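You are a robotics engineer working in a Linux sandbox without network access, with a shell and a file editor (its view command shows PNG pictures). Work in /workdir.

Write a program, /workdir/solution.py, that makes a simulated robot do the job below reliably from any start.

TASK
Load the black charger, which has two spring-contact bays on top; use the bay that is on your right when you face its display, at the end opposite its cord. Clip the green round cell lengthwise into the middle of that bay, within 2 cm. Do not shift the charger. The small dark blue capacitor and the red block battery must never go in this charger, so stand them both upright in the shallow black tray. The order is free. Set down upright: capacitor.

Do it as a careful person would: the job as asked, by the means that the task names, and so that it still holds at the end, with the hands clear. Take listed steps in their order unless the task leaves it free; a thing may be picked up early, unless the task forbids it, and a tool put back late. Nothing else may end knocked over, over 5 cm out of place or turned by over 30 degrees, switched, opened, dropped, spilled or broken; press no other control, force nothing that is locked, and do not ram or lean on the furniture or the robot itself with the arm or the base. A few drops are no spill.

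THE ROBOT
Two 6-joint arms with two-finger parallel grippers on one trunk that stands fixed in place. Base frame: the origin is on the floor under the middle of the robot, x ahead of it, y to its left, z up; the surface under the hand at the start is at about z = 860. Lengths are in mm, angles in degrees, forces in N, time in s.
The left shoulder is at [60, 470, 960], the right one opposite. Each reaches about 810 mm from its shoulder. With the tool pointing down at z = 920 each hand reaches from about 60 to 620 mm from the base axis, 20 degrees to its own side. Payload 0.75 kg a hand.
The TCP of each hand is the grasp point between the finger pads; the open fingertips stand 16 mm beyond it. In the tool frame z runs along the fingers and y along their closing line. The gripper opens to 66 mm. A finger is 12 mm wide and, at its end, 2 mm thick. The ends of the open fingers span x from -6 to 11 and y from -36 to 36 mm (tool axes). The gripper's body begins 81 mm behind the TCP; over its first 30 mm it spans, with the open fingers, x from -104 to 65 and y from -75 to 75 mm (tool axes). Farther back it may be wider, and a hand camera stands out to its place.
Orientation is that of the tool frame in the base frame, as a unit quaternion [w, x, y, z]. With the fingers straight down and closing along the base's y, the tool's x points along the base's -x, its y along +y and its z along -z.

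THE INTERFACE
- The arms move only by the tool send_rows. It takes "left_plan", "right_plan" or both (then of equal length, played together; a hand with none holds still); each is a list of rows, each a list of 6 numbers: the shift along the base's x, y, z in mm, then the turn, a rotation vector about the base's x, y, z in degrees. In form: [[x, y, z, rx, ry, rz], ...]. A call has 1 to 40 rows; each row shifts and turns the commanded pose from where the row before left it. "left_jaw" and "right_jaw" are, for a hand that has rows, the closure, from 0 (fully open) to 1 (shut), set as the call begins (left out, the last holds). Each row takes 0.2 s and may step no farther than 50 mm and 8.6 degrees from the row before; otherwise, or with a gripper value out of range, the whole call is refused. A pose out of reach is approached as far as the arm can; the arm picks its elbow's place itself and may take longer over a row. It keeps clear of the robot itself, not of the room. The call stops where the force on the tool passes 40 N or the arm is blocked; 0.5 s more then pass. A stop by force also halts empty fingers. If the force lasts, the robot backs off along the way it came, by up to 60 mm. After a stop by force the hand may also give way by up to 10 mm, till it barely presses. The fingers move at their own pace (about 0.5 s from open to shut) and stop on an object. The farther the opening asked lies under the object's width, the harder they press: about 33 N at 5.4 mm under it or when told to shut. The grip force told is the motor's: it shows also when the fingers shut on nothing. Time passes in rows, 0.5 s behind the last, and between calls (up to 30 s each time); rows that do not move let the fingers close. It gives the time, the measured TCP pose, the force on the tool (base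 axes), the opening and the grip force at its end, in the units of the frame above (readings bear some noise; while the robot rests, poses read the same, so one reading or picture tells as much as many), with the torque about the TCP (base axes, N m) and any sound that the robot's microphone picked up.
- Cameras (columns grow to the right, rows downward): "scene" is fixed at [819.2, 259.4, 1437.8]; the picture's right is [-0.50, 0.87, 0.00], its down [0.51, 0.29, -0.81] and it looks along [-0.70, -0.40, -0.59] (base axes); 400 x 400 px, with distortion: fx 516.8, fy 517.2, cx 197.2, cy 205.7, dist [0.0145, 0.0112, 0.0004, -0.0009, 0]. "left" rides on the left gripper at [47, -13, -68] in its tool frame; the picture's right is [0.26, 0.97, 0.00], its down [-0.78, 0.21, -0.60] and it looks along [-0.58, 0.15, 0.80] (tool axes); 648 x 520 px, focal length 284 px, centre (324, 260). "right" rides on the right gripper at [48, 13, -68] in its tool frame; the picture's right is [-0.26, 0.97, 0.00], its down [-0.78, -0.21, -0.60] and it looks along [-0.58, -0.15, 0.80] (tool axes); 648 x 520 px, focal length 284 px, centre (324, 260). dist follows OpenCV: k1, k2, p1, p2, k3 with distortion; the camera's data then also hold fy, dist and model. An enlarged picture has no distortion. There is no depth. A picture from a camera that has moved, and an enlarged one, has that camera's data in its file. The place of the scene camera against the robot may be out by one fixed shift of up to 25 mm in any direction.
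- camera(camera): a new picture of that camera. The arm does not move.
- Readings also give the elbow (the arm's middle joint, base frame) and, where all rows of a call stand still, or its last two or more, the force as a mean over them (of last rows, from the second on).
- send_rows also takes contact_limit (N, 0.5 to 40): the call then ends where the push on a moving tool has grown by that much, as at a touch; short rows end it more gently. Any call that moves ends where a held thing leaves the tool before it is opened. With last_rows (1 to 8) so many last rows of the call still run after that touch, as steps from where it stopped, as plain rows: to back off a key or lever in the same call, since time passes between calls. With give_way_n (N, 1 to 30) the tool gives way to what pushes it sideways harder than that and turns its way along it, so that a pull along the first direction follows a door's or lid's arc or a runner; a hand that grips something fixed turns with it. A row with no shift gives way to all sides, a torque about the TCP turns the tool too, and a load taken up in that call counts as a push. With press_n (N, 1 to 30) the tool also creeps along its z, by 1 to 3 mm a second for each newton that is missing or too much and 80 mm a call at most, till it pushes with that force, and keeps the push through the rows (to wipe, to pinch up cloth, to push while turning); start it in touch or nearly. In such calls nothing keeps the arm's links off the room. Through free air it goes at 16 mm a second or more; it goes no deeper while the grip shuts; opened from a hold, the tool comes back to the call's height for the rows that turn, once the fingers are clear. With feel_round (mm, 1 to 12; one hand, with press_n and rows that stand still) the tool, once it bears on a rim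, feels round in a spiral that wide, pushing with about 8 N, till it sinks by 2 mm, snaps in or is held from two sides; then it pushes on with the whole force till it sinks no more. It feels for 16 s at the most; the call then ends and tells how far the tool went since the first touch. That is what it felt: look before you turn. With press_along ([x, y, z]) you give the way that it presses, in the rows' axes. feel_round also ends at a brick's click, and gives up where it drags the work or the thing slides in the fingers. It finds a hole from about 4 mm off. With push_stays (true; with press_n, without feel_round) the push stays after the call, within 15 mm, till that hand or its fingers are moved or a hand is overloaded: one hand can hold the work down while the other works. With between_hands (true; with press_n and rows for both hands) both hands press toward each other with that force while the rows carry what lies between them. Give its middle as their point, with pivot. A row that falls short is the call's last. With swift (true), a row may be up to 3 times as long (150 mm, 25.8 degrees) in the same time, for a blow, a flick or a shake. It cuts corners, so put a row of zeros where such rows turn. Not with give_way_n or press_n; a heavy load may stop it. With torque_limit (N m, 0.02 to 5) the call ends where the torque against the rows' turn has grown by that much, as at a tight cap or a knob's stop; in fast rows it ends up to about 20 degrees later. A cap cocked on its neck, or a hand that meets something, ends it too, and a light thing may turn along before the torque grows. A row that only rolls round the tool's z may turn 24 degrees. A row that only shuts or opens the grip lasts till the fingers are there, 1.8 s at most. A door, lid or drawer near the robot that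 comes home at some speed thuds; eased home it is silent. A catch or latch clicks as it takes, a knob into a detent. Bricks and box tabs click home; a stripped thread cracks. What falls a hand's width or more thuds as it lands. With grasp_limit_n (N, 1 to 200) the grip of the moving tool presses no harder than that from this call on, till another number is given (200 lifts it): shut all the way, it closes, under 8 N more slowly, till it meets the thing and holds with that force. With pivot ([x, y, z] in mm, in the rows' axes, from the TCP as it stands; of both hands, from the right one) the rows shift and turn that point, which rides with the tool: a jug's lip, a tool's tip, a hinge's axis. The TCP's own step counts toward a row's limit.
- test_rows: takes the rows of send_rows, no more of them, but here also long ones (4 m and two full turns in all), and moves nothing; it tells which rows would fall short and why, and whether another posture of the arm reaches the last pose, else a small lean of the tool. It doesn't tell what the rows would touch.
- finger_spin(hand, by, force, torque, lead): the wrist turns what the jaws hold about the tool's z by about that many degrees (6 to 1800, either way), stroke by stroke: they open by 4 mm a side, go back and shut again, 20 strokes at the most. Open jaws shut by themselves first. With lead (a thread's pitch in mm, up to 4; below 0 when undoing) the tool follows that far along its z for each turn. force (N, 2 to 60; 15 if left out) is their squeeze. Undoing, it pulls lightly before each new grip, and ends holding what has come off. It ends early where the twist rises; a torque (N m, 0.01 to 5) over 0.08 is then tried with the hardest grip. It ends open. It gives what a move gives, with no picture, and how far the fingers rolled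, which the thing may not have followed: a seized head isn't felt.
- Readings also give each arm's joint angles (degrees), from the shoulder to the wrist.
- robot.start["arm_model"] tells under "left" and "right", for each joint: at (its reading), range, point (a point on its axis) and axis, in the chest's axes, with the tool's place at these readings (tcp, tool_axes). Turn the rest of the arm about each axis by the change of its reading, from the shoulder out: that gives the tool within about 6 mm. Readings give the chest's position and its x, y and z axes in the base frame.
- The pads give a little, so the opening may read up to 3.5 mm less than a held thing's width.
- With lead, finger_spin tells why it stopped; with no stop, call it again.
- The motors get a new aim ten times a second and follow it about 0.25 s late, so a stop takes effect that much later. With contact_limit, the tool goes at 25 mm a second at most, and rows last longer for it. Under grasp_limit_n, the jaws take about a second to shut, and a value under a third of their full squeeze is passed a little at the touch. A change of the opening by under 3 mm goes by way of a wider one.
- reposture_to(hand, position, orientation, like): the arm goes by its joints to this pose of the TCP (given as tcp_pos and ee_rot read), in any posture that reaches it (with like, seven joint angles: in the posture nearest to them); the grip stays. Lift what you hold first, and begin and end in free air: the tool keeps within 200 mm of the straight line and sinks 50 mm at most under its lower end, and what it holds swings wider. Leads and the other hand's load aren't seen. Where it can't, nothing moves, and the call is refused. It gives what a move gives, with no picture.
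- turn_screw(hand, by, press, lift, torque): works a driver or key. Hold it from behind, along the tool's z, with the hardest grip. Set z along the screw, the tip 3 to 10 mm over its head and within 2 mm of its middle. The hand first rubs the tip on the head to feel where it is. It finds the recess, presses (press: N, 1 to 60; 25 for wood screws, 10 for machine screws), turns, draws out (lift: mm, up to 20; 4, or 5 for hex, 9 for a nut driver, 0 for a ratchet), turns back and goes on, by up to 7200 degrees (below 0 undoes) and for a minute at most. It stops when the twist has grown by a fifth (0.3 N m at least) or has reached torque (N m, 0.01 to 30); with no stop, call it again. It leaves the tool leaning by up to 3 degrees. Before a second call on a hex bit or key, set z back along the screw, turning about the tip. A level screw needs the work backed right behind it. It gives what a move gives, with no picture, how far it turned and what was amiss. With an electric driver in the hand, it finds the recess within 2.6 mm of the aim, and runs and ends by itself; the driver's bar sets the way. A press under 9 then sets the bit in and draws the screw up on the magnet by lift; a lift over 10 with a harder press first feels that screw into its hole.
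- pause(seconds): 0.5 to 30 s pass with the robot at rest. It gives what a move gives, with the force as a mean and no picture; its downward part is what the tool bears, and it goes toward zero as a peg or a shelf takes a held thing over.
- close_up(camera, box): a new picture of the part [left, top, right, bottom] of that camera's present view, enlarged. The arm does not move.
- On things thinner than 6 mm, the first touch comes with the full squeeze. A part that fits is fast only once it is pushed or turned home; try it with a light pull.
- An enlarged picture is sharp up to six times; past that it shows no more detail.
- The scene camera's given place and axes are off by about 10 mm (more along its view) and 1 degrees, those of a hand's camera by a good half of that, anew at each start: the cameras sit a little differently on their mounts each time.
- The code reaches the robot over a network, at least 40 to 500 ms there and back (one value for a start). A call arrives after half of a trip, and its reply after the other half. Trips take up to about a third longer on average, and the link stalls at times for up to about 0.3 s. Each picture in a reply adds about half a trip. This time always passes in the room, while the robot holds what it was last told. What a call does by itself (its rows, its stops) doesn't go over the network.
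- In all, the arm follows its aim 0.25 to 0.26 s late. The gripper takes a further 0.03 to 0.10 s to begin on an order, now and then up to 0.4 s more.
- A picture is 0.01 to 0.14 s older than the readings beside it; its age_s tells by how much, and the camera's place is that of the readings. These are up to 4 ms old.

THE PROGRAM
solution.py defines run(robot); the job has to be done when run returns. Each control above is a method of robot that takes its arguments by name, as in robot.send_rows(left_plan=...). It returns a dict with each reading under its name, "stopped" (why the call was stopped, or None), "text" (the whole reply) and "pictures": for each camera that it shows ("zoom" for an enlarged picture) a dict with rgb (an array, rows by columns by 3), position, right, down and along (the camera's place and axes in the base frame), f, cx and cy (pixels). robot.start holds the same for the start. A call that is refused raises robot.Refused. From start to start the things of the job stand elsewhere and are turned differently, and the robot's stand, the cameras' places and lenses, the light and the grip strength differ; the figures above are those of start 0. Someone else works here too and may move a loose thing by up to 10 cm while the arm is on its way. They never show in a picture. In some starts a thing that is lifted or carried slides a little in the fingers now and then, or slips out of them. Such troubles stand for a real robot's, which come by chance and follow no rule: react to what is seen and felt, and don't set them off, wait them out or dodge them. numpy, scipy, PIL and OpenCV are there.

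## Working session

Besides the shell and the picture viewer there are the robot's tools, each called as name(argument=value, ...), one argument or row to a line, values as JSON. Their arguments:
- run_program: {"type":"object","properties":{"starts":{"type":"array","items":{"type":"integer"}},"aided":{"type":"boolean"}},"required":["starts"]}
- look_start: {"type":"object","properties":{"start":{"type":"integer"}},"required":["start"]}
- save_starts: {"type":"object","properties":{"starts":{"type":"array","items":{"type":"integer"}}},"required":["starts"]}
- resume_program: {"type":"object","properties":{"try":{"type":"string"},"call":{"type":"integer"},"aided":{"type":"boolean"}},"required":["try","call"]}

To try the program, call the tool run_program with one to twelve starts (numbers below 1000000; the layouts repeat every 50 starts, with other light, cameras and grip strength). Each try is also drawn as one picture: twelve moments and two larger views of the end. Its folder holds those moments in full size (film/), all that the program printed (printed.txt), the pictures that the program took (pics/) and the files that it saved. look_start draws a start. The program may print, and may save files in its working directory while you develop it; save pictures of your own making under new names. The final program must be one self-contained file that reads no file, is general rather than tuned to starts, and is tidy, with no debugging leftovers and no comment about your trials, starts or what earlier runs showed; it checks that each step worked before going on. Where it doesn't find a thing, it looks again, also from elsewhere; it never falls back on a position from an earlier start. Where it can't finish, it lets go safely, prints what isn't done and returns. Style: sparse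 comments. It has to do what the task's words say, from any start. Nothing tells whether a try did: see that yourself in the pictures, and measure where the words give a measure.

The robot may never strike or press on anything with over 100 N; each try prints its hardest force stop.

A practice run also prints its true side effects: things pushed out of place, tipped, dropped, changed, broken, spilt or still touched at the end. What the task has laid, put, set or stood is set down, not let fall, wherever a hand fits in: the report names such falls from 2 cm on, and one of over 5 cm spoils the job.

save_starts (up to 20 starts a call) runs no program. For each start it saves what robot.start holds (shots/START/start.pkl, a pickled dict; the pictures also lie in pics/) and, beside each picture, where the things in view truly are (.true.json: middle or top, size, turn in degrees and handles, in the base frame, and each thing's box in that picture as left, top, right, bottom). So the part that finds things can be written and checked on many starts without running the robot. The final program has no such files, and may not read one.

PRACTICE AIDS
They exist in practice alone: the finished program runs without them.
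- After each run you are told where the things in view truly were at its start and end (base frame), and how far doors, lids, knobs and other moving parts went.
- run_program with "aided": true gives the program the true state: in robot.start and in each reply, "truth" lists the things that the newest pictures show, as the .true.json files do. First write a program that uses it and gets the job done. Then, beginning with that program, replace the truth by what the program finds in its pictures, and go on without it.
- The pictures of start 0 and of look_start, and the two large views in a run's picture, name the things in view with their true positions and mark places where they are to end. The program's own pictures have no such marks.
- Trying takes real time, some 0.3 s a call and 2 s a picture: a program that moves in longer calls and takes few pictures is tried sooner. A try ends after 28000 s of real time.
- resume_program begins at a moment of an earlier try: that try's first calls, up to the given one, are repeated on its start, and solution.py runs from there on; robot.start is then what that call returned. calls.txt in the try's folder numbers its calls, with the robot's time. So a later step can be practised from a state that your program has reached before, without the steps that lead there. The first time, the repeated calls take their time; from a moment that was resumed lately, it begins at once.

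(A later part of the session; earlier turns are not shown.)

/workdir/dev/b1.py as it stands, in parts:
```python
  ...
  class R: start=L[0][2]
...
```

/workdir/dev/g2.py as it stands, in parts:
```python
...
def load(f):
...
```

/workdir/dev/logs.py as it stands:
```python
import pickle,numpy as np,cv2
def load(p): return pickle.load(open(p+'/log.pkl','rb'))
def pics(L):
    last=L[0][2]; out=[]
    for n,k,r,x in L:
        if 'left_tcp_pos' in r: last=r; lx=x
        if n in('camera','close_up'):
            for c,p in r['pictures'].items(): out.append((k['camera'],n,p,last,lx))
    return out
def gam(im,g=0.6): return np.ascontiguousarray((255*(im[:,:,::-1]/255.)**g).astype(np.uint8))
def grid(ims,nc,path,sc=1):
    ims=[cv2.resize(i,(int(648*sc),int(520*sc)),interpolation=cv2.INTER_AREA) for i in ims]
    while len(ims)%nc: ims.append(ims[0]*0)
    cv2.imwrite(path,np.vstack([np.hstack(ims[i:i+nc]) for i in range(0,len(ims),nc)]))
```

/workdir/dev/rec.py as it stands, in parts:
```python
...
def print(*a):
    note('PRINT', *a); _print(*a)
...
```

```bash
cd /workdir; cat src/80_job.py
```

```text
# ---------------------------------------------------------------- the job

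ROUNDS, ATTEMPTS = 5, 5


class Job:
    def __init__(self, robot):
        self.room, self.troubled = Room(robot), False
        self.done = dict.fromkeys(self.room.things, False)

    def fixture_for(self, thing):
        return self.room.charger if isinstance(thing, Cell) else self.room.tray

    def over_bay(self, thing):
        """Whether it is the cell, lying plus to plus along the right bay, clipped in or not."""
        charger = self.room.charger
        offset = (thing.pose.p - charger.seated.p) @ charger.pose.R
        aligned = angle_between(thing.pose.R[:, 2], charger.seated.R[:, 2]) < 25
        return isinstance(thing, Cell) and aligned and np.all(np.abs(offset) < (5, 7, 10))

    def rise(self, cell):
        """How far the cell's higher end stands above its seat."""
        return cell.pose.p[2] + 22 * abs(cell.pose.R[2, 2]) - self.room.charger.seated.p[2]

    def arrived(self, thing):
        if isinstance(thing, Cell):
            return thing.clipped and self.over_bay(thing) and self.rise(thing) < 7
        return thing.set_down and thing.upright and self.room.tray.covers(thing.pose.p, -10)

    def inspect(self, thing):
        room, fixture = self.room, self.fixture_for(thing)
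        if thing.pose is None or not fixture.covers(thing.pose.p):
            room.search(thing)
            if not fixture.covers(thing.pose.p, 15):
                return
        arm = room.busy
        near = arm and np.linalg.norm(arm.tip.p - thing.pose.p) < 140
        if near and room.sight(arm, fixture, fixture.pose.p) and room.spot(arm, thing):
            return
        arm = room.nearest_arm(fixture.pose.p)
        for yaw in (0, -70, 65):
            if room.view_fixture(arm, fixture, fixture.pose.p, yaw, 185) and room.spot(arm, thing):
                return
        room.find_fixture(arm, fixture)
        room.search(thing)

    def confirm(self, arm, thing, grasp, within, with_others=False):
        """The tip pose for a grasp after a new look, or None if the thing isn't where it was."""
        room, before = self.room, thing.pose
        view = room.look(arm)
        if not room.spot(arm, thing, view):
            room.search(thing)
            return None
        if with_others:
            room.spot_others(arm, thing, view)
        planner = Planner(room, thing)
        tip, _ = planner.best(arm, planner.here(), grasp.pose, grasp.opening)
        stayed = np.linalg.norm(thing.pose.p - before.p) < within
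        return tip if tip and stayed and angle_between(tip.R[:, 1], arm.tip.R[:, 1]) < 25 else None

    def reach(self, thing):
        """Puts an open hand round the thing, looking twice on the way; returns hand, grasp and the site to go to."""
        room = self.room
        for _ in range(6):
            arm, grasp, tip, site = Planner(room, thing).plan()
            thing.approaches.append(tip.R)
            room.travel(arm, arm.backed(tip, 75))
            tip = self.confirm(arm, thing, grasp, 18, with_others=True)
            if tip is None:
                continue
            clear = thing.pose(thing.body)[:, 2].max() + 9 - tip.p[2]
            arm.move(arm.backed(tip, clear), **arm.jaw(grasp.opening))
            tip = self.confirm(arm, thing, grasp, 6)
            if tip is not None:
                arm.settle(arm.backed(tip, clear), 1.5, 3, vertical=0.3)
                arm.move(tip, speed=50)
                arm.settle(tip, 1.3, 3)
                return arm, grasp, site
        raise Trouble(f"the {thing.name} never showed twice in the same place")

    def take(self, thing):
        arm, grasp, site = self.reach(thing)
        arm.grip(0, rows=3)
        if abs(arm.opening + 1.2 - grasp.width) > 3.5:
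            raise Trouble(f"the fingers closed to {arm.opening:.0f} mm on the {thing.name}")
        self.touched(arm)
        held = arm.tip.inverse() @ thing.pose
        arm.load, arm.held = thing, Pose(held.p * [1, 0, 1], held.R)
        thing.approaches, thing.presses = [], 0
        thing.felt_home = thing.clipped = thing.set_down = False
        arm.move(arm.above(arm.tip, 15), speed=60)
        self.check_hold(arm)
        return arm, site

    def check_hold(self, arm):
        """Makes sure that the load is still between the fingers, and measures how it sits there."""
        room, thing, fits = self.room, arm.load, []
        if arm.opening < 8:
            raise Trouble(f"the {thing.name} slipped out of the fingers")
        view = room.look(arm)
        for slide in (0, 7, 14, 20):
            guess = arm.held.moved(-slide * arm.tip.R[2] * [1, 0, 1])
            close = room.zoom(view, arm.tip(guess(thing.body)), 12, at_load=True)
            close.pose = arm.mount
            fit = fit_edges(close, guess, thing.edges, [4, 0.7, 4, 2, 8, 2], [5, 3, 1.5, 1])
            fits.append((fit.share * (fit.count > 12) - slide / 150, fit.pose))
            if fits[-1][0] > 0.85:
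                break
        score, pose = max(fits, key=lambda fit: fit[0])
        if score > 0.6:
            arm.held = pose
        return view

    def target(self, arm, site):
        planner = Planner(self.room, arm.load)
        site = site if site.kind == "bench" else planner.goal()
        for tilt in (0, 5, -5):
            tip, _ = planner.best(arm, site, arm.held.moved(degrees=Y * tilt).inverse(), arm.opening + 6)
            if tip is not None:
                return planner, tip
        raise Trouble(f"the {arm.name} hand can't set the {arm.load.name} down as it holds it")

    def carry(self, arm, site):
        """Brings the load over a site and checks both; returns the tip pose that leaves it there."""
        room, fixture = self.room, self.fixture_for(arm.load)
        (planner, tip), found = self.target(arm, site), site.kind == "bench"
        for _ in range(4):
            first, last, bend = planner.route(arm, arm.held, tip)
            path = arm.line(arm.q, first, 80)
            arm.play(path + arm.line(path[-1], last, 100, bend))
            there = site.kind != "bench" and room.sight(arm, fixture, fixture.pose.p) or found
            if not there:
                arm.move(arm.above(arm.tip, 30), speed=80)
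                there = room.sight(arm, fixture, fixture.pose.p)
            if not there:
                room.find_fixture(arm, fixture)
                found = True
            room.spot_others(arm, arm.load, self.check_hold(arm))
            before, (planner, tip) = tip, self.target(arm, site)
            if there and np.linalg.norm(tip.p - before.p) < 12 and angle_between(tip.R[:, 0], before.R[:, 0]) < 20:
                return tip
        raise Trouble(f"the place for the {arm.load.name} keeps changing")

    def deliver(self, arm, site):
        thing, tip = arm.load, self.carry(arm, site)
        if site.kind == "bay":
            # The plus end has to be down in the bay before it slides up to its contact.
            hover, *steps = (tip.moved(self.room.charger.pose.R @ (0, y, z))
                             for y, z in ((-2, 7), (-1, 2.5), (-0.5, -0.5), (2.6, -1)))
            arm.move(hover, speed=50)
            arm.settle(hover, 0.8, 5, vertical=0.2)
            for step in steps:
                arm.move(step, speed=30)
        else:
            arm.move(tip.moved(Z * 9), speed=60)
            arm.settle(tip.moved(Z * 9), 2.5, 2, vertical=0.3)
            arm.move(tip.moved(-Z * 2.5), speed=30)
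        thing.pose, thing.set_down = arm.tip @ arm.held, True
        thing.relays += site.kind == "bench"
        self.let_go(arm, 5 if site.kind == "bay" else 10)

    def touched(self, arm):
        for fixture in (self.room.charger, self.room.tray):
            if fixture.covers(arm.tip.p, 20):
                self.room.unsettle(fixture)

    def let_go(self, arm, gap):
        arm.load = None
        self.touched(arm)
        arm.grip(arm.opening + gap, rows=2)
        arm.move(arm.backed(arm.tip, 32), speed=60)
        arm.move(arm.backed(arm.tip, 35), **arm.jaw(FULL_OPENING))

    def see_in_bay(self, arm, cell):
        room = self.room
        if not (room.sight(arm, room.charger, room.charger.pose.p) and room.spot(arm, cell) and self.over_bay(cell)):
            raise Trouble("the cell doesn't show in the bay")

    def press(self, cell):
        """Pushes both ends of the cell down, the higher one first, with a fingertip on either side of its back."""
        room, felt_before = self.room, cell.felt_home
        arm, middle = Planner(room, cell).plan_press()
        hold = room.charger.seated.inverse() @ middle
        room.travel(arm, arm.backed(middle, 60))
        self.see_in_bay(arm, cell)
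        seated, slope = room.charger.seated, cell.pose.R[2, 2]
        high = seated.R[:, 2] * np.copysign(1, slope)
        pushes = [(high, np.clip(cell.pose.p[2] + 14 * abs(slope) - seated.p[2], 0, 9)), (-high, 0)]
        cell.felt_home = all([self.push_home(arm, (seated @ hold).moved(14 * end), -end, rise) for end, rise in pushes])
        cell.clipped = cell.felt_home and felt_before
        arm.move(arm.backed(middle, 60), **arm.jaw(FULL_OPENING))
        self.see_in_bay(arm, cell)
        cell.clipped |= cell.felt_home and self.rise(cell) < 3.3

    def push_home(self, arm, home, inward, rise):
        """Pushes harder and harder, and towards the cell's middle; tells whether the tips came to rest at `home`."""
        arm.move(home.moved(Z * 15), speed=60, **arm.jaw(STRADDLE))
        arm.settle(home.moved(Z * 15), 1.0, 4, vertical=0.2)
        path = arm.line(arm.q, home.moved(Z * rise), 30)
        try:
            arm.play(path)
            for force in range(4, 20, 3):
                rise = min(rise, max(arm.tip.p[2] - home.p[2], 0))
                path += arm.line(path[-1], home.moved(Z * rise), 60)[-1:]
                arm.play(path[-1:] * 2, push=force * (0.25 * inward - Z), aimed=path[-2])
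                if arm.tip.p[2] < home.p[2] + 1.5 or arm.opening > STRADDLE + 3.5:
                    break
            left = arm.tip.p[2] - home.p[2]
            arm.play(path[-1:] * 2, aimed=path[-1])
        except Trouble:
            left = arm.tip.p[2] - home.p[2]
        self.touched(arm)
        arm.move(arm.above(arm.tip, home.p[2] + 16 - arm.tip.p[2]), speed=40, **arm.jaw(STRADDLE + 7))
        return -3.5 < left < 1.5

    def recover(self):
        arm = self.room.busy
        if arm is None:
            return
        arm.send([np.zeros(6)] * 2)
        if arm.load and arm.opening > 8:
            try:
                return self.deliver(arm, Planner(self.room, arm.load).bench())
            except Trouble as trouble:
                print(trouble)
            arm.send([np.zeros(6)] * 2)
        if arm.load and arm.opening > 8:
            self.lower_load(arm)
        if arm.tip.p[2] < CRUISE - 15:
            self.let_go(arm, 8)
        arm.load = None

    def lower_load(self, arm):
        room, pose = self.room, arm.tip @ arm.held
        floor = max([TABLE] + [fixture.floor for fixture in (room.tray, room.charger) if fixture.covers(pose.p)])
        arm.move(arm.tip.moved(Z * (floor - 2 - arm.load.bottom(pose))), speed=30)

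    def attempt(self, step, *arguments):
        """Clears up any earlier trouble, then runs a step; tells whether that went through."""
        try:
            if self.troubled:
                self.recover()
            self.troubled = False
            step(*arguments)
            return True
        except Exception as trouble:
            print(trouble)
            # A failed recovery is repeated only while something is still held.
            self.troubled = not self.troubled or any(arm.load for arm in self.room.arms)
            return False

    def check(self, thing):
        self.done[thing] = False
        self.inspect(thing)
        self.done[thing] = self.arrived(thing)

    def worth_pressing(self, cell):
        """A cell on top of the spring's tab is laid anew at once, one on top of the plus contact after one press."""
        on_tab, on_contact = self.room.charger.pose.inverse()(cell.pose.p)[1] < -3, cell.pose.R[2, 2] > 0.05
        limit = 3 if cell.felt_home else 0 if on_tab else 1 if on_contact else 2
        return self.over_bay(cell) and cell.presses < limit

    def advance(self, thing):
        if self.worth_pressing(thing):
            thing.presses += 1
            self.press(thing)
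        else:
            self.deliver(*self.take(thing))

    def finish(self, thing):
        """Works on a thing until a look shows it where it belongs; tells whether the first look already did."""
        for count in range(ATTEMPTS + 1):
            if not self.attempt(self.check, thing):
                break
            if self.done[thing]:
                return count == 0
            if count < ATTEMPTS:
                self.attempt(self.advance, thing)
        return False

    def survey(self):
        self.room.calibrate()
        for thing in self.room.things[::-1]:
            self.attempt(self.room.search, thing)

    def work(self):
        """Goes over the three things till a whole round finds nothing to do; a failed round starts from scratch."""
        for _ in range(ROUNDS):
            surveyed = all(self.done.values()) or self.attempt(self.survey)
            if surveyed and all([self.finish(thing) for thing in self.room.things]):
                break


def run(robot):
    job = Job(robot)
    job.work()
    for _ in range(2):
        if job.room.busy:
            job.attempt(job.room.park, job.room.busy)
    for thing, done in job.done.items():
        print(f"{'Done' if done else 'NOT done'}: the {thing.name} in the {job.fixture_for(thing).name}")
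```

```bash
cd /workdir; cat runs/050_start92210/printed.txt; wc -l runs/050_start92210/calls.txt; grep -n -i "stop" runs/050_start92210/calls.txt | head; sed -n 1,5p runs/050_start92210/calls.txt; ls runs/050_start92210; cat dev/strip.py
```

```text
the left hand was stopped: stopped in row 1 (left hand): the force on the tool passed its limit at 40 N (the readings are from after the stop); the commanded pose is now the measured one
the left hand was stopped: stopped in row 1 (left hand): the force on the tool passed its limit at 40 N (the readings are from after the stop); the commanded pose is now the measured one
Done: the battery in the tray
Done: the capacitor in the tray
Done: the cell in the charger
276 runs/050_start92210/calls.txt
1 3.3 s send_rows
2 6.3 s send_rows
3 6.5 s camera
4 8.2 s send_rows
5 8.4 s camera
calls.txt
film
film.png
pics
printed.txt
solution.py
import cv2,numpy as np,glob,sys
run=sys.argv[1]; a,b=int(sys.argv[2]),int(sys.argv[3]); kind=sys.argv[4] if len(sys.argv)>4 else 'hand'
fs=[f for f in sorted(glob.glob('runs/%s/pics/*.png'%run)) if a<=int(f.split('/')[-1][:3])<=b and (kind=='all' or ('zoom' in f)==(kind=='zoom')) and 'scene' not in f]
ims=[]
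for f in fs:
    im=cv2.resize(cv2.imread(f),(388,312)); im=(255*(im/255.)**0.7).astype(np.uint8); cv2.putText(im,f.split('/')[-1][:-4],(5,22),0,0.65,(0,255,255),2); ims.append(im)
while len(ims)%4: ims.append(ims[0]*0)
cv2.imwrite('pics/show.png',np.vstack([np.hstack(ims[i:i+4]) for i in range(0,len(ims),4)])); print(len(fs))
```

```bash
cd /workdir; cat dev/mk.py; cat dev/none.py | head -50; ls dev
```

```text
import sys,glob,base64,zlib
parts=[open(f).read() for f in sorted(glob.glob('src/*.py'))]
src=''.join(parts)
for a,b in (('print(trouble)','report(trouble)'),('surprise = miss','surprise = self.surprise = miss'),('        if not np.isfinite(cost):','        self.cost = cost\n        if not np.isfinite(cost):'),('        score, pose = max(fits','        self.fits = fits\n        score, pose = max(fits')):
    assert a in src,a
    src=src.replace(a,b)
parts=[src,open('dev/rec.py').read()]
if len(sys.argv)>2: parts.append('SNAP=%r\n'%base64.b64encode(zlib.compress(open(sys.argv[2],'rb').read())).decode())
parts.append(open(sys.argv[1]).read())
open('solution.py','w').write(''.join(parts)); compile(''.join(parts),'s','exec')

a1.py
a10.py
a11.py
a12.py
a2.py
a3.py
a4.py
a5.py
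a6.py
a7.py
a8.py
a9.py
b1.py
b10.py
b11.py
b2.py
b3.py
b4.py
b5.py
b6.py
b7.py
b8.py
b9.py
base.py
c1.py
c2.py
c3.py
c4.py
c5.py
c6.py
cell.sh
charger.py
d1.py
d2.py
d3.py
d4.py
e10.py
e11.py
e12.py
e13.py
e14.py
e15.py
e16.py
e17.py
e2.py
e20.py
e3.py
e4.py
e5.py
e6.py
e7.py
e8.py
e9.py
ed.py
ends1.pkl
ends2.pkl
env.py
err.pkl
f1.py
f2.py
f3.pkl
f3.py
f4.py
f5.py
f6.py
f7.py
final_v1.py
final_v2.py
final_v3.py
final_v4.py
fing.pkl
g1.py
g2.py
g3.py
g4.py
kin.py
lay.pkl
logs.py
m1.png
m2.png
m3.png
mk.py
mkp.py
mont.py
none.py
o1.py
p1.py
p2.py
p3.py
p4.py
rec.py
rep.py
show.py
sightings.pkl
sl.sh
src_v1
src_v10
src_v11
src_v12
src_v2
src_v3
src_v4
src_v5
src_v6
src_v7
src_v8
src_v9
strip.py
summ.py
summ2.py
t.png
t1.py
t2.py
t3.py
t4.py
tile.py
```

```bash
cd /workdir; cat runs/050_start92210/calls.txt | awk '{printf "%s:%s:%s ", $1,$2,substr($4,1,3)} END{print ""}'; ls runs/050_start92210/pics | grep png | tr '\n' ' '; ls runs/050_start92210/film; cat dev/rec.py
```

```text
1:3.3:sen 2:6.3:sen 3:6.5:cam 4:8.2:sen 5:8.4:cam 6:8.7:cam 7:12.5:sen 8:12.7:cam 9:13.1:clo 10:16.7:sen 11:16.9:cam 12:17.3:clo 13:23.3:sen 14:23.5:cam 15:23.9:clo 16:24.7:cam 17:27.6:sen 18:27.8:cam 19:28.3:clo 20:33.0:sen 21:34.7:sen 22:34.9:cam 23:36.6:sen 24:36.8:cam 25:37.2:cam 26:40.5:sen 27:40.7:cam 28:41.1:clo 29:44.6:sen 30:44.8:cam 31:45.2:clo 32:51.4:sen 33:51.6:cam 34:52.0:clo 35:55.3:sen 36:55.5:cam 37:55.9:clo 38:56.6:cam 39:57.0:clo 40:57.5:cam 41:57.8:clo 42:61.6:sen 43:61.8:cam 44:62.1:clo 45:62.6:cam 46:63.0:clo 47:63.5:cam 48:63.9:cam 49:64.2:clo 50:68.2:sen 51:70.3:sen 52:70.5:cam 53:70.8:clo 54:71.4:cam 55:71.7:clo 56:78.4:sen 57:78.6:cam 58:78.9:clo 59:79.4:clo 60:79.8:clo 61:81.5:sen 62:81.7:cam 63:82.1:clo 64:83.3:sen 65:84.5:sen 66:85.6:sen 67:86.9:sen 68:88.9:sen 69:90.4:sen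 70:90.6:cam 71:91.0:clo 72:93.7:sen 73:94.0:cam 74:94.3:clo 75:94.8:clo 76:95.3:clo 77:96.9:sen 78:97.2:cam 79:97.5:clo 80:98.7:sen 81:99.6:sen 82:100.8:sen 83:101.9:sen 84:103.2:sen 85:105.2:sen 86:106.7:sen 87:106.9:cam 88:107.3:clo 89:117.0:sen 90:117.3:cam 91:117.6:clo 92:119.4:sen 93:119.6:cam 94:120.0:clo 95:121.2:sen 96:123.3:sen 97:124.2:sen 98:125.8:sen 99:127.3:sen 100:127.5:cam 101:127.8:clo 102:137.2:sen 103:137.4:cam 104:137.8:clo 105:138.4:cam 106:138.7:clo 107:140.9:sen 108:141.8:sen 109:143.3:sen 110:145.5:sen 111:147.4:sen 112:148.9:sen 113:149.2:cam 114:149.6:clo 115:150.2:cam 116:150.5:clo 117:151.0:cam 118:151.4:cam 119:151.7:clo 120:157.2:sen 121:157.4:cam 122:157.8:clo 123:161.4:sen 124:161.6:cam 125:162.0:clo 126:163.7:sen 127:163.9:cam 128:164.3:clo 129:165.7:sen 130:166.6:sen 131:168.5:sen 132:170.0:sen 133:171.5:sen 134:171.8:cam 135:172.1:clo 136:177.7:sen 137:177.9:cam 138:178.3:clo 139:178.6:clo 140:180.6:sen 141:182.3:sen 142:184.1:sen 143:185.8:sen 144:187.3:sen 145:187.5:cam 146:187.9:clo 147:192.8:sen 148:196.7:sen 149:196.9:cam 150:197.3:clo 151:197.7:clo 152:198.2:clo 153:200.0:sen 154:200.2:cam 155:200.6:clo 156:201.7:sen 157:203.7:sen 158:204.6:sen 159:205.5:sen 160:207.0:sen 161:208.6:sen 162:208.8:cam 163:209.2:clo 164:213.4:sen 165:213.6:cam 166:214.0:clo 167:214.4:clo 168:214.9:clo 169:216.7:sen 170:216.9:cam 171:217.3:clo 172:217.8:clo 173:218.2:cam 174:220.5:sen 175:220.7:cam 176:221.1:clo 177:221.7:cam 178:222.0:clo 179:222.4:clo 180:222.8:clo 181:226.2:sen 182:226.4:cam 183:226.8:clo 184:227.3:cam 185:227.6:clo 186:228.0:clo 187:228.4:clo 188:229.6:sen 189:231.3:sen 190:232.7:sen 191:234.4:sen 192:235.9:sen 193:236.1:cam 194:236.5:clo 195:237.1:cam 196:237.5:clo 197:237.9:cam 198:238.2:clo 199:242.7:sen 200:247.0:sen 201:247.2:cam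 202:247.6:clo 203:249.4:sen 204:249.6:cam 205:249.9:clo 206:251.9:sen 207:252.8:sen 208:253.8:sen 209:254.7:sen 210:256.2:sen 211:257.7:sen 212:257.9:cam 213:258.3:clo 214:262.3:sen 215:262.5:cam 216:262.9:clo 217:263.3:cam 218:263.7:clo 219:265.6:sen 220:266.5:sen 221:267.4:sen 222:268.3:sen 223:269.9:sen 224:270.8:sen 225:271.7:sen 226:273.0:sen 227:274.8:sen 228:276.3:sen 229:276.5:cam 230:276.9:clo 231:277.6:cam 232:277.9:clo 233:279.9:sen 234:280.1:cam 235:280.6:clo 236:281.2:cam 237:281.6:clo 238:284.0:sen 239:285.2:sen 240:286.1:sen 241:287.0:sen 242:288.6:sen 243:289.7:sen 244:290.8:sen 245:292.5:sen 246:294.3:sen 247:296.0:sen 248:297.2:sen 249:298.3:sen 250:300.1:sen 251:301.6:sen 252:301.8:cam 253:302.2:clo 254:302.9:cam 255:303.2:clo 256:303.8:cam 257:304.2:clo 258:304.9:cam 259:305.3:clo 260:309.8:sen 261:312.9:sen 262:313.1:cam 263:313.5:clo 264:314.1:cam 265:314.5:clo 266:314.9:cam 267:315.4:clo 268:315.9:cam 269:316.3:clo 270:319.7:sen 271:323.0:sen 272:323.3:cam 273:323.6:clo 274:324.2:cam 275:324.6:clo 276:328.2:sen 
000_left.png 000_right.png 000_scene.png 004_left.png 006_left.png 007_scene.png 009_left.png 010_zoom.png 013_left.png 014_zoom.png 017_left.png 018_zoom.png 019_scene.png 021_left.png 022_zoom.png 026_right.png 028_right.png 029_scene.png 031_right.png 032_zoom.png 035_right.png 036_zoom.png 039_right.png 040_zoom.png 042_right.png 043_zoom.png 044_right.png 046_zoom.png 047_scene.png 048_zoom.png 050_right.png 051_zoom.png 052_right.png 054_zoom.png 055_right.png 056_scene.png 057_zoom.png 061_left.png 062_zoom.png 063_left.png 064_zoom.png 067_left.png 068_zoom.png 069_zoom.png 070_zoom.png 072_left.png 073_zoom.png 082_left.png 083_zoom.png 085_left.png 086_zoom.png 087_zoom.png 088_zoom.png 091_left.png 092_zoom.png 101_left.png 102_zoom.png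 105_left.png 106_zoom.png 108_left.png 109_zoom.png 116_left.png 117_zoom.png 120_left.png 121_zoom.png 122_left.png 123_zoom.png 131_left.png 132_zoom.png 133_left.png 134_zoom.png 135_left.png 136_scene.png 137_zoom.png 139_left.png 140_zoom.png 143_left.png 144_zoom.png 146_left.png 147_zoom.png 154_left.png 155_zoom.png 157_left.png 158_zoom.png 159_zoom.png 166_left.png 167_zoom.png 171_right.png 172_zoom.png 173_zoom.png 174_zoom.png 176_right.png 177_zoom.png 185_right.png 186_zoom.png 188_right.png 189_zoom.png 190_zoom.png 192_zoom.png 194_right.png 195_zoom.png 196_zoom.png 197_scene.png 199_right.png 200_zoom.png 201_right.png 202_zoom.png 203_zoom.png 204_zoom.png 206_right.png 207_zoom.png 208_right.png 209_zoom.png 210_zoom.png 211_zoom.png 218_right.png 219_zoom.png 220_right.png 221_zoom.png 222_right.png 223_zoom.png 227_left.png 228_zoom.png 230_left.png 231_zoom.png 238_left.png 239_zoom.png 242_left.png 243_zoom.png 244_left.png 245_zoom.png 257_left.png 258_zoom.png 259_left.png 260_zoom.png 262_left.png 263_zoom.png 264_left.png 265_zoom.png 281_left.png 282_zoom.png 283_left.png 284_zoom.png 285_left.png 286_zoom.png 287_left.png 288_zoom.png 292_right.png 293_zoom.png 294_right.png 295_zoom.png 296_right.png 297_zoom.png 298_right.png 299_zoom.png 302_left.png 303_zoom.png 304_left.png 305_zoom.png 00_0s.png
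01_23s.png
02_37s.png
03_57s.png
04_70s.png
05_97s.png
06_123s.png
07_161s.png
08_193s.png
09_231s.png
10_276s.png
11_328s.png


# ======== practice recorder
import pickle, time
np.set_printoptions(precision=1, suppress=True, linewidth=170)
WATCH = {'cell charger': 'CHARGER', 'antistatic tray': 'TRAY'}; REC = []; TRUTH = {}; NOTES = []
def note(*a):
    NOTES.append(' '.join(str(x) for x in a))
class Spy:
    def __init__(s, robot):
        s.robot, s.start, s.Refused, s.n, s.t = robot, robot.start, robot.Refused, 0, 0; s.take(robot.start)
    holding = False
    def take(s, r):
        if 'left_grip_force' in r: s.was, s.holding = s.holding, max(r['left_grip_force'], r['right_grip_force']) > 10
        for t in r.get('truth', []) or []:
            if 'centre' in t:
                o = TRUTH.get(t['name']); key = lambda t: (t['centre'], t.get('yaw'), t.get('tilt'))
                if o and key(o) != key(t) and (t['name'] in WATCH or t['name'] not in NAMES.values() and not any(w in t['name'] for w in ('spring', 'bay', 'cord', 'tray')) and np.abs(np.subtract(o['centre'], t['centre'])).max() > 1.5 or t['name'] in NAMES.values() and np.abs(np.subtract(o['centre'], t['centre'])).max() > 2.5 and not s.holding): note('    ~', s.n, WATCH.get(t['name'], t['name']), *np.int32(t['centre']), 'yaw', t.get('yaw'), 'tilt', t.get('tilt'))
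                TRUTH[t['name']] = t
        s.t = r.get('time_s', s.t); s.last = r
    def __getattr__(s, name):
        def f(**k):
            r = getattr(s.robot, name)(**k); s.n += 1; s.take(r)
            if r.get('stopped'): note('  STOP', s.n, r['stopped'])
            if name == 'send_rows':
                s.reply = r
                for line in r['text'].splitlines():
                    if 'sound' in line.lower() or 'click' in line or 'thud' in line: note('  SOUND', s.n, line)
            return r
        return f
_look = Room.look
def look(self, arm=None, box=None, at_load=False):
    v = _look(self, arm, box, at_load); pic = list(self.robot.last['pictures'].values())[0]; v.index = len(REC)
    REC.append(dict(n=self.robot.n, cam=arm.name if arm else 'scene', pic={k: x for k, x in pic.items() if k != 'rgb'}, pose=(v.pose.p, v.pose.R), table=self.table[arm.name if arm else 'scene'],
        tip=(arm.tip.p, arm.tip.R) if arm else None, opening=arm.opening if arm else None, q=arm.q if arm else None, truth=dict(TRUTH), zoom=box is not None, state=self.state.copy()))
    return v
Room.look = look
_learn = Room.learn
def learn(self, fixture, view, fit):
    before = fixture.pose.step_to(fit.pose); ok = _learn(self, fixture, view, fit)
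    note('learn', self.robot.n, view.arm.name, fixture.name, 'share %.2f' % fit.share, fit.count, 'miss', before, 'surprise %.1f' % self.surprise, ok, fixture.place)
    return ok
Room.learn = learn
def finish():
    pickle.dump(REC, open('rec.pkl', 'wb')); open('notes.txt', 'w').write('\n'.join(NOTES) + '\n')
NAMES = {'cell': 'rechargeable cell', 'capacitor': 'capacitor', 'battery': 'block battery', 'charger': 'cell charger', 'tray': 'antistatic tray'}
def tr(name):
    t = TRUTH.get(NAMES[name]); return None if t is None else {k: v for k, v in t.items() if k not in ('name', 'box', 'size', 'handles')}
def tp(name):
    t = TRUTH.get(NAMES[name]); return np.full(3, np.nan) if t is None else np.array(t['centre'])
def ds(p): return '%s y%d p%d r%d' % (p.p, heading(-p.R[:, 0]), np.degrees(np.arcsin(p.R[2, 0])), np.degrees(np.arcsin(p.R[2, 1])))
def wrap(cls, name, after):
    f = getattr(cls, name)
    def g(self, *a, **k):
        r = f(self, *a, **k); after(self, r, *a, **k); return r
    setattr(cls, name, g)
wrap(Room, 'spot', lambda s, r, arm, t, view=None, **k: note('spot', s.robot.n, arm.name if arm else 'scene', t.name, r, *((t.pose.p, 'z', t.pose.R[:, 2], 'err', t.pose.p - tp(t.name)) if r else ())))
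wrap(Planner, 'plan', lambda s, r: note('PLAN', s.room.robot.n, s.thing.name, r[0].name, 'open', r[1].opening, ds(r[2]), r[3].kind, 'cost %.1f' % s.cost))
wrap(Planner, 'route', lambda s, r, *a: note('route', s.room.robot.n, ds(r[0]), '>', ds(r[1]), r[2]))
wrap(Arm, 'settle', lambda s, r, goal, *a, **k: note('settle', s.robot.n, s.tip.step_to(goal), 'F', np.array(s.robot.reply[s.name + '_force'])))
wrap(Arm, 'grip', lambda s, r, *a, **k: note('grip', s.robot.n, s.opening, s.robot.reply[s.name + '_grip_force'], ds(s.tip)))
wrap(Job, 'check_hold', lambda s, r, arm: note('hold', s.room.robot.n, 'share', ' '.join('%.2f' % f[0] for f in s.fits), arm.held.p, 'z', arm.held.R[:, 2] * 57.3, 'err', arm.tip(arm.held.p) - tp(arm.load.name), 'w', arm.opening))

def snapshot(job, name):
    room = job.room; st = room.robot.start; P = lambda p: None if p is None else (p.p, p.R); room.heights()
    start = {k: v for k, v in st.items() if k not in ('pictures', 'text', 'truth')}
    start['pictures'] = {c: dict(p, rgb=np.zeros((6, 6, 3), np.uint8)) for c, p in st['pictures'].items()}
    d = dict(start=start, n=room.robot.n, table=room.table, state=room.state, doubt=room.doubt, empty=np.packbits(room.clutter.empty), things=[P(t.pose) for t in room.things],
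             busy=room.busy and room.arms.index(room.busy), arms=[(P(a.mount), a.play_side, a.load and room.things.index(a.load), P(a.held), a.q, a.opening) for a in room.arms])
    pickle.dump(d, open(name + '.pkl', 'wb')); note('SNAPSHOT', name, room.robot.n)
def restore(robot, text):
    import base64, zlib
    d = pickle.loads(zlib.decompress(base64.b64decode(text))); robot.start = d['start']; robot.n = d['n']; P = lambda p: None if p is None else Pose(*p)
    job = Job(robot); room = job.room; room.table = d['table']; room.state[:] = d['state']; room.doubt = d['doubt']; room.charger.known = room.tray.known = True
    room.clutter.empty[:] = np.unpackbits(d['empty'])[:room.clutter.empty.size].reshape(room.clutter.empty.shape)
    for t, p in zip(room.things, d['things']): t.pose = P(p)
    room.busy = None if d['busy'] is None else room.arms[d['busy']]
    for a, (m, ps, l, h, q, o) in zip(room.arms, d['arms']): a.mount, a.play_side, a.load, a.held, a.q, a.opening = P(m), ps, None if l is None else room.things[l], P(h), q, o
    return job

wrap(Job, 'arrived', lambda s, r, t: note('ARRIVED' if r else 'not yet', s.room.robot.n, t.name, s.fixture_for(t).pose.inverse()(t.pose.p), t.pose.R[:, 2] * 57.3, 'true', tp(t.name) - tp(s.fixture_for(t).name), (tr(t.name) or {}).get('foot_top_z')))
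wrap(Planner, 'plan_press', lambda s, r: note('PRESS', s.room.robot.n, r[0].name, ds(r[1]), 'stretch %d' % r[0].posture(r[1].p, r[1].R)[0]))
wrap(Arm, 'play', lambda s, r, path, push=None, **k: push is not None and note('push', s.robot.n, push, s.tip.p, np.array(s.robot.reply[s.name + '_force']), 'w', s.opening, s.robot.reply[s.name + '_grip_force'], 'true', tp('cell') - tp('charger')))
wrap(Job, 'push_home', lambda s, r, arm, home, inward, rise: note('HOME', r, home.p, 'rise %.1f' % rise))
_lg = Job.let_go
def let_go(s, arm, gap):
    c = s.room.charger
    if c.covers(arm.tip.p): note('LAY', s.room.robot.n, 'model', c.pose.inverse()(s.room.things[2].pose.p), 'true', tp('cell') - tp('charger'), (tr('cell') or {}).get('foot_top_z'))
    _lg(s, arm, gap)
Job.let_go = let_go
_print = print
def print(*a):
    note('PRINT', *a); _print(*a)
def report(t):
    import traceback
    print('TROUBLE', RB[0].n, str(t)[:110]) if isinstance(t, Trouble) else (note(traceback.format_exc()), print('BUG', repr(t)), abort())
RB = []
class Abort(BaseException): pass
def abort(): raise Abort()
_run = run
def run(robot):
    robot = Spy(robot); RB[:] = [robot]
    try: _run(robot)
    except Abort: pass
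    except Exception:
        import traceback; note(traceback.format_exc()); _print('CRASH')
    finally: note('END', robot.n, robot.t); finish()
```

View /workdir/runs/050_start92210/film.png

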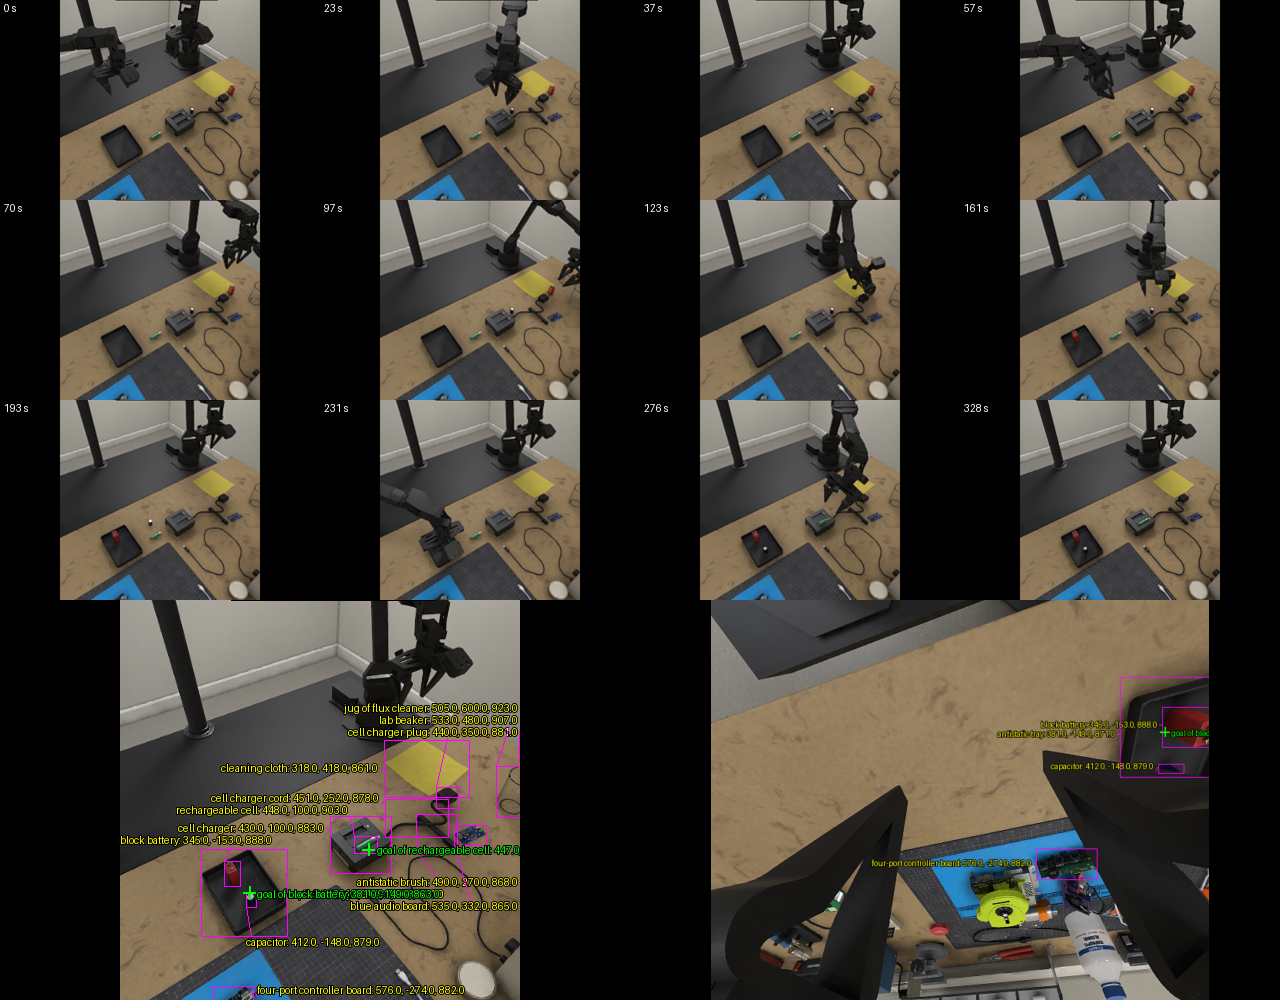

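```bash
cd /workdir; python3 dev/strip.py 050_start92210 61 105 hand
```

```text
9
```

View /workdir/pics/show.png

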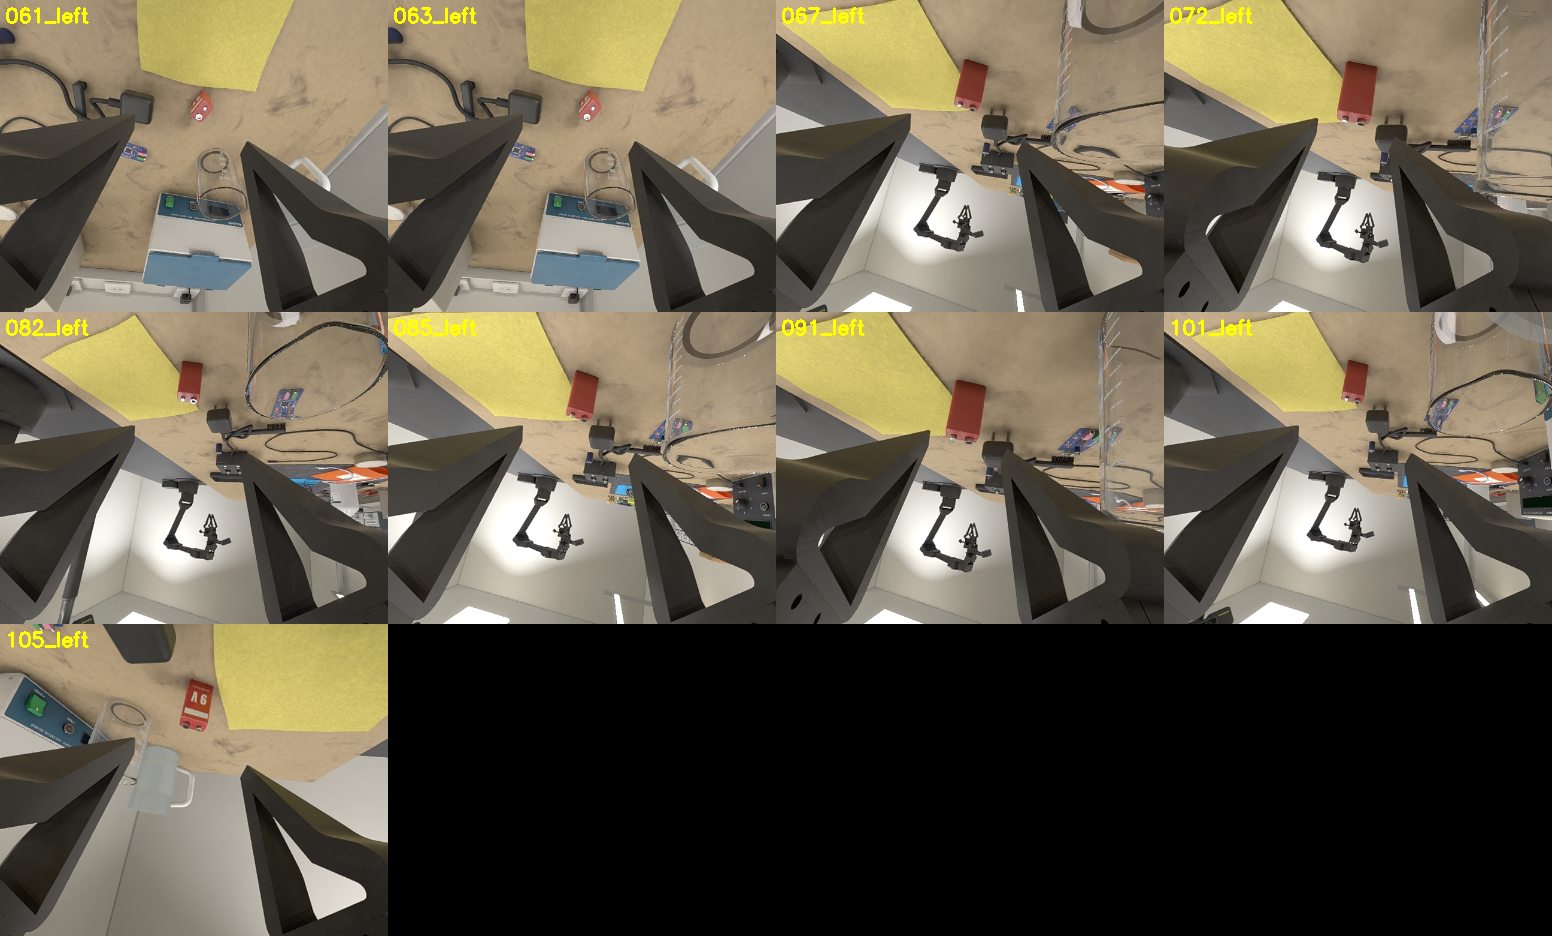

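```bash
cd /workdir; cat dev/g4.py; cat dev/g1.py; cat dev/g2.py; ls shots | tr '\n' ' '; ls shots/10 shots/10/pics; python3 - <<'E'
import json
d=json.load(open('shots/10/pics/000_scene.true.json'))
for t in (d if isinstance(d,list) else d.get('things',d)): print(t)
E
```

```text
import sys
args=sys.argv[1:]
exec(open('dev/env.py').read())
for run in sorted(sum((glob.glob('runs/%s_*'%a) for a in args),[])):
    try: R=pickle.load(open(run+'/rec.pkl','rb'))
    except Exception: continue
    T=R[-1]['truth']
    if 'lab beaker' not in T: continue
    b=T['lab beaker']; c=np.array(b['centre']); s=np.array(b['size'])
    best=(999,)
    for r in R:
        if not r['tip']: continue
        tip=Pose(*r['tip'])
        for o in ({r['opening']} if tip.p[2]>905 else {r['opening'],r['opening']+20*(r['opening']<30)}):
          for dz in ((0,-15) if tip.p[2]<905 and r['opening']<30 else (0,)):
            kn=np.vstack([np.linspace(knuckle(o,sd)[0::2],knuckle(o,sd)[1::2],8).reshape(-1,3) for sd in (1,-1)])
            body=level_grid((-107,-75),(62,76),-98,1)[::10,::12].reshape(-1,3)
            for nm,P in (('kn',kn),('body',body)):
                P=tip(P)+[0,0,dz]
                d=np.hypot(np.maximum(np.linalg.norm(P[:,:2]-c[:2],axis=1)-s[0]/2,0),np.maximum(P[:,2]-c[2]-s[2]/2,0)).min()
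                if d<best[0]: best=(round(d,1),nm,r['n'],np.int32(tip.p),int(heading(-tip.R[:,0])),round(o))
    if best[0]<30: print(run,s,best)
_route = Planner.route
def route(self, arm, held, goal):
    snapshot(type('J', (), dict(room=self.room)), 'route_%03d' % self.room.robot.n)
    pickle.dump(((goal.p, goal.R), (held.p, held.R), arm.name, dict(TRUTH)), open('goal_%03d.pkl' % self.room.robot.n, 'wb'))
    return _route(self, arm, held, goal)
Planner.route = route
exec(open('dev/env.py').read())
import pickle,os
class RB: 
    def __init__(s): s.start=None
def load(f):
    d=pickle.load(open(f,'rb')); robot=RB(); robot.start=d['start']; P=lambda p: None if p is None else Pose(*p)
    job=Job(robot); room=job.room; room.table=d['table']; room.state[:]=d['state']; room.doubt=d['doubt']; room.charger.known=room.tray.known=True
    room.clutter.empty[:]=np.unpackbits(d['empty'])[:room.clutter.empty.size].reshape(room.clutter.empty.shape)
    for t,p in zip(room.things,d['things']): t.pose=P(p)
    room.busy=None if d['busy'] is None else room.arms[d['busy']]
    for a,(m,ps,l,h,q,o) in zip(room.arms,d['arms']): a.mount,a.play_side,a.load,a.held,a.q,a.opening=P(m),ps,None if l is None else room.things[l],P(h),q,o
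    g,h,name,T=pickle.load(open(f.replace('route_','goal_'),'rb'))
    arm=room.arms[HANDS.index(name)]
    return room,arm,P(h),P(g),T
def picture(room,arm,held,goal,T,res,scale=5):
    pl=Planner(room,arm.load); H=pl.heights
    im=cv2.applyColorMap(np.uint8(H/52*255),cv2.COLORMAP_VIRIDIS); im=cv2.resize(im,None,fx=scale,fy=scale,interpolation=0)
    px=lambda p: tuple(np.int32((np.asarray(p)[:2]-room.clutter.corner)/4*scale+scale/2).tolist())
    for k,t in T.items():
        if k in('cell charger plug','lab beaker','block battery','capacitor','rechargeable cell','cell charger'):
            s=np.array(t['size'][:2])/2; c=np.array(t['centre'][:2]); cv2.rectangle(im,px(c-s),px(c+s),(0,0,255),1)
    for (a,b,bend),col in zip(res,((255,255,255),(255,0,255))):
        for t in np.linspace(0,1,40): cv2.circle(im,px(a.p+t*(b.p-a.p)+4*t*(1-t)*bend),2,col,-1)
    return im[int(250/4*scale):int(1100/4*scale)]
if __name__=='__main__' and len(sys.argv)>1:
    ims=[]
    for f in sys.argv[1:]:
        room,arm,held,goal,T=load(f); r=Planner(room,arm.load).route(arm,held,goal); print(f,r[0].p,r[1].p,r[2])
        ims.append(picture(room,arm,held,goal,T,[r],4))
    cv2.imwrite('pics/show.png',np.hstack(ims))
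0 1 10 11 12 13 14 15 16 17 18 19 2 20 21 22 23 24 25 26 27 28 29 3 30 31 32 33 34 35 36 37 38 39 4 5 6 7 8 9 shots/10:
pics
start.pkl

shots/10/pics:
000_left.json
000_left.png
000_left.true.json
000_right.json
000_right.png
000_right.true.json
000_scene.json
000_scene.png
000_scene.true.json
{'name': 'rechargeable cell', 'centre': [419.0, -15.0, 867.0], 'size': [14.0, 50.0, 14.0], 'yaw': 0.0, 'tilt': 0, 'foot_top_z': [860.0, 874.0], 'box': [116, 295, 142, 303]}
{'name': 'right charger bay', 'top': [448.0, 100.0, 896.0], 'size': [17.0, 53.0], 'yaw': 0.0}
{'name': 'capacitor', 'centre': [405.0, 191.0, 875.0], 'size': [15.0, 15.0, 31.0], 'yaw': 61.0, 'tilt': 0, 'foot_top_z': [860.0, 891.0], 'box': [225, 281, 233, 293]}
{'name': 'antistatic tray', 'top': [380.0, -150.0, 863.0], 'size': [142.0, 102.0], 'yaw': 0.0}
{'name': 'block battery', 'centre': [420.0, 431.0, 884.0], 'size': [26.0, 18.0, 48.0], 'yaw': -23.0, 'tilt': 0, 'foot_top_z': [860.0, 908.0], 'box': [340, 272, 355, 298]}
{'name': 'cell charger cord', 'centre': [451.0, 252.0, 878.0], 'corners': [[486.0, 303.0, 877.0], [440.0, 321.0, 894.0], [430.0, 151.0, 874.0], [430.0, 151.0, 874.0]], 'top_z': 901.0, 'box': [211, 289, 296, 320]}
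{'name': 'cell charger plug', 'centre': [440.0, 350.0, 881.0], 'size': [36.0, 40.0, 43.0], 'yaw': 0.0, 'tilt': 2, 'foot_top_z': [859.0, 904.0], 'box': [295, 282, 324, 306]}
{'name': 'antistatic tray', 'centre': [380.0, -150.0, 871.0], 'size': [150.0, 110.0, 22.0], 'yaw': 0.0, 'tilt': 0, 'foot_top_z': [860.0, 882.0], 'box': [29, 253, 97, 320]}
{'name': 'left contact spring', 'centre': [413.0, 75.0, 903.0], 'moves': 'slides', 'axis': [0.0, -1.0, 0.0], 'now': -0.0, 'shut_open': [0.0, 3.0]}
{'name': 'cell charger', 'centre': [430.0, 100.0, 883.0], 'size': [84.0, 96.0, 46.0], 'yaw': 0.0, 'tilt': 0, 'foot_top_z': [860.0, 906.0], 'box': [160, 272, 211, 321]}
{'name': 'antistatic brush', 'centre': [490.0, 270.0, 868.0], 'size': [110.0, 12.0, 17.0], 'yaw': 0.0, 'tilt': 0, 'foot_top_z': [860.0, 877.0], 'box': [266, 297, 284, 352]}
{'name': 'cleaning cloth', 'centre': [318.0, 418.0, 861.0], 'corners': [[400.0, 345.0, 861.0], [389.0, 502.0, 861.0], [232.0, 493.0, 861.0], [243.0, 336.0, 861.0]], 'top_z': 863.0, 'box': [282, 225, 373, 286]}
{'name': 'blue audio board', 'centre': [535.0, 332.0, 865.0], 'size': [65.0, 32.0, 10.0], 'yaw': -98.0, 'tilt': 0, 'foot_top_z': [860.0, 870.0], 'box': [294, 336, 332, 355]}
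{'name': 'supply lead plug', 'centre': [538.0, 50.0, 863.0], 'size': [12.0, 7.0, 38.0], 'yaw': -90.0, 'tilt': 90, 'foot_top_z': [860.0, 867.0], 'box': [156, 343, 164, 364]}
{'name': 'supply lead', 'centre': [616.0, 149.0, 863.0], 'corners': [[747.0, 148.0, 882.0], [604.0, 239.0, 862.0], [514.0, 182.0, 862.0], [618.0, 49.0, 862.0]], 'top_z': 882.0, 'box': [157, 338, 271, 413]}
{'name': 'lab beaker', 'centre': [525.0, 490.0, 907.0], 'size': [75.0, 71.0, 95.0], 'yaw': -90.0, 'tilt': 0, 'foot_top_z': [860.0, 955.0], 'box': [373, 292, 405, 354]}
```

```bash
cd /workdir; cat dev/env.py; python3 - <<'E'
import pickle,glob,numpy as np
lay={}
for run in sorted(glob.glob('runs/*_start*')):
    n=int(run.split('start')[1])%50
    try: R=pickle.load(open(run+'/rec.pkl','rb'))
    except Exception: continue
    if not R or not R[-1].get('truth'): continue
    d=lay.setdefault(n,{})
    for r in R:
        for k,t in r['truth'].items(): d.setdefault(k,t)
print(len(lay), sorted(set(range(50))-set(lay)))
pickle.dump(lay,open('dev/lay2.pkl','wb'))
for n in sorted(lay):
    d=lay[n]; out=[]
    for k,t in d.items():
        if 'foot_top_z' in t and t['foot_top_z'][1]>915 and 'size' in t:
            c=np.array(t['centre'][:2]); s=np.array(t['size'][:2])/2; a=np.radians(t['yaw']); R=np.array([[np.cos(a),-np.sin(a)],[np.sin(a),np.cos(a)]])
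            for nm in ('block battery','capacitor','rechargeable cell','cell charger','antistatic tray'):
                if nm not in d or 'centre' not in d[nm]: continue
                p=np.array(d[nm]['centre'][:2]); l=(p-c)@R; g=np.linalg.norm(np.maximum(np.abs(l)-s,0))
                if g<150: out.append('%s(%d,%d,h%d)~%s(%d,%d) %d'%(k[:14],*c,t['foot_top_z'][1]-860,nm.split()[-1][:4],*p,g))
    print(n,out)
E
```

```text
import sys,glob,time,json; sys.path.insert(0,'dev')
from logs import *
for f in sorted(glob.glob('src/*.py')): exec(compile(open(f).read(),f,'exec'))
np.set_printoptions(precision=2,suppress=True,linewidth=170)
def draw(im,view,pose,samples,col=(0,0,255)):
    for u in view.project(pose([s[0] for s in samples])):
        cv2.circle(im,tuple(((u-.5)*16).astype(int)),24,col,-1,cv2.LINE_AA,4)
def hull(im,view,P,col=(0,0,255)):
    cv2.polylines(im,[cv2.convexHull(np.int32(np.clip(view.project(P),-4000,4000)))],True,col,1)
def label(im,t): cv2.putText(im,t,(5,30),0,0.9,(0,255,255),2)
def records(run):
    R=pickle.load(open(run+'/rec.pkl','rb')); files=sorted(f for f in glob.glob(run+'/pics/*.png') if not f.split('/')[-1].startswith('000'))
    files=files[len(files)-len(R):]
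    for r,f in zip(R,files): r['file']=f
    return R
def rgb(r): return cv2.imread(r['file'])[:,:,::-1]
def view_of(r,pose=None):
    p=dict(r['pic'],rgb=rgb(r)); v=View(p,pose or Pose(*r['pose']),r['table'])
    if r['tip']:
        for side,part in itertools.product((1,-1),(finger,knuckle)): v.hide(Pose(*r['tip'])(part(r['opening'],side)),v.f/110)
    return v

def hide_green(v):
    m=np.uint8(v.mask('green'))*(v.hidden==0); n,l,st,_=cv2.connectedComponentsWithStats(np.uint8(m))
    if n>1 and st[1:,4].max()>300:
        k=1+st[1:,4].argmax(); v.hidden|=cv2.dilate(np.uint8(l==k),np.ones((21,21),np.uint8))
    return v
42 [40, 41, 42, 43, 45, 47, 48, 49]
0 []
1 []
2 []
3 []
4 []
5 []
6 []
7 []
8 []
9 []
10 ['lab beaker(525,490,h95)~batt(420,431) 72', 'jug of flux cl(506,600,h125)~batt(420,431) 130']
11 []
12 ['lab beaker(525,390,h95)~batt(443,302) 68']
13 []
14 []
15 []
16 []
17 []
18 []
19 []
20 []
21 []
22 []
23 []
24 []
25 ['lab beaker(525,440,h95)~batt(427,353) 79']
26 []
27 []
28 []
29 []
30 []
31 []
32 []
33 []
34 []
35 []
36 []
37 []
38 []
39 ['lab beaker(525,490,h95)~batt(427,417) 71', 'jug of flux cl(506,600,h125)~batt(427,417) 143']
44 ['lab beaker(525,440,h95)~batt(435,353) 73']
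46 []
```

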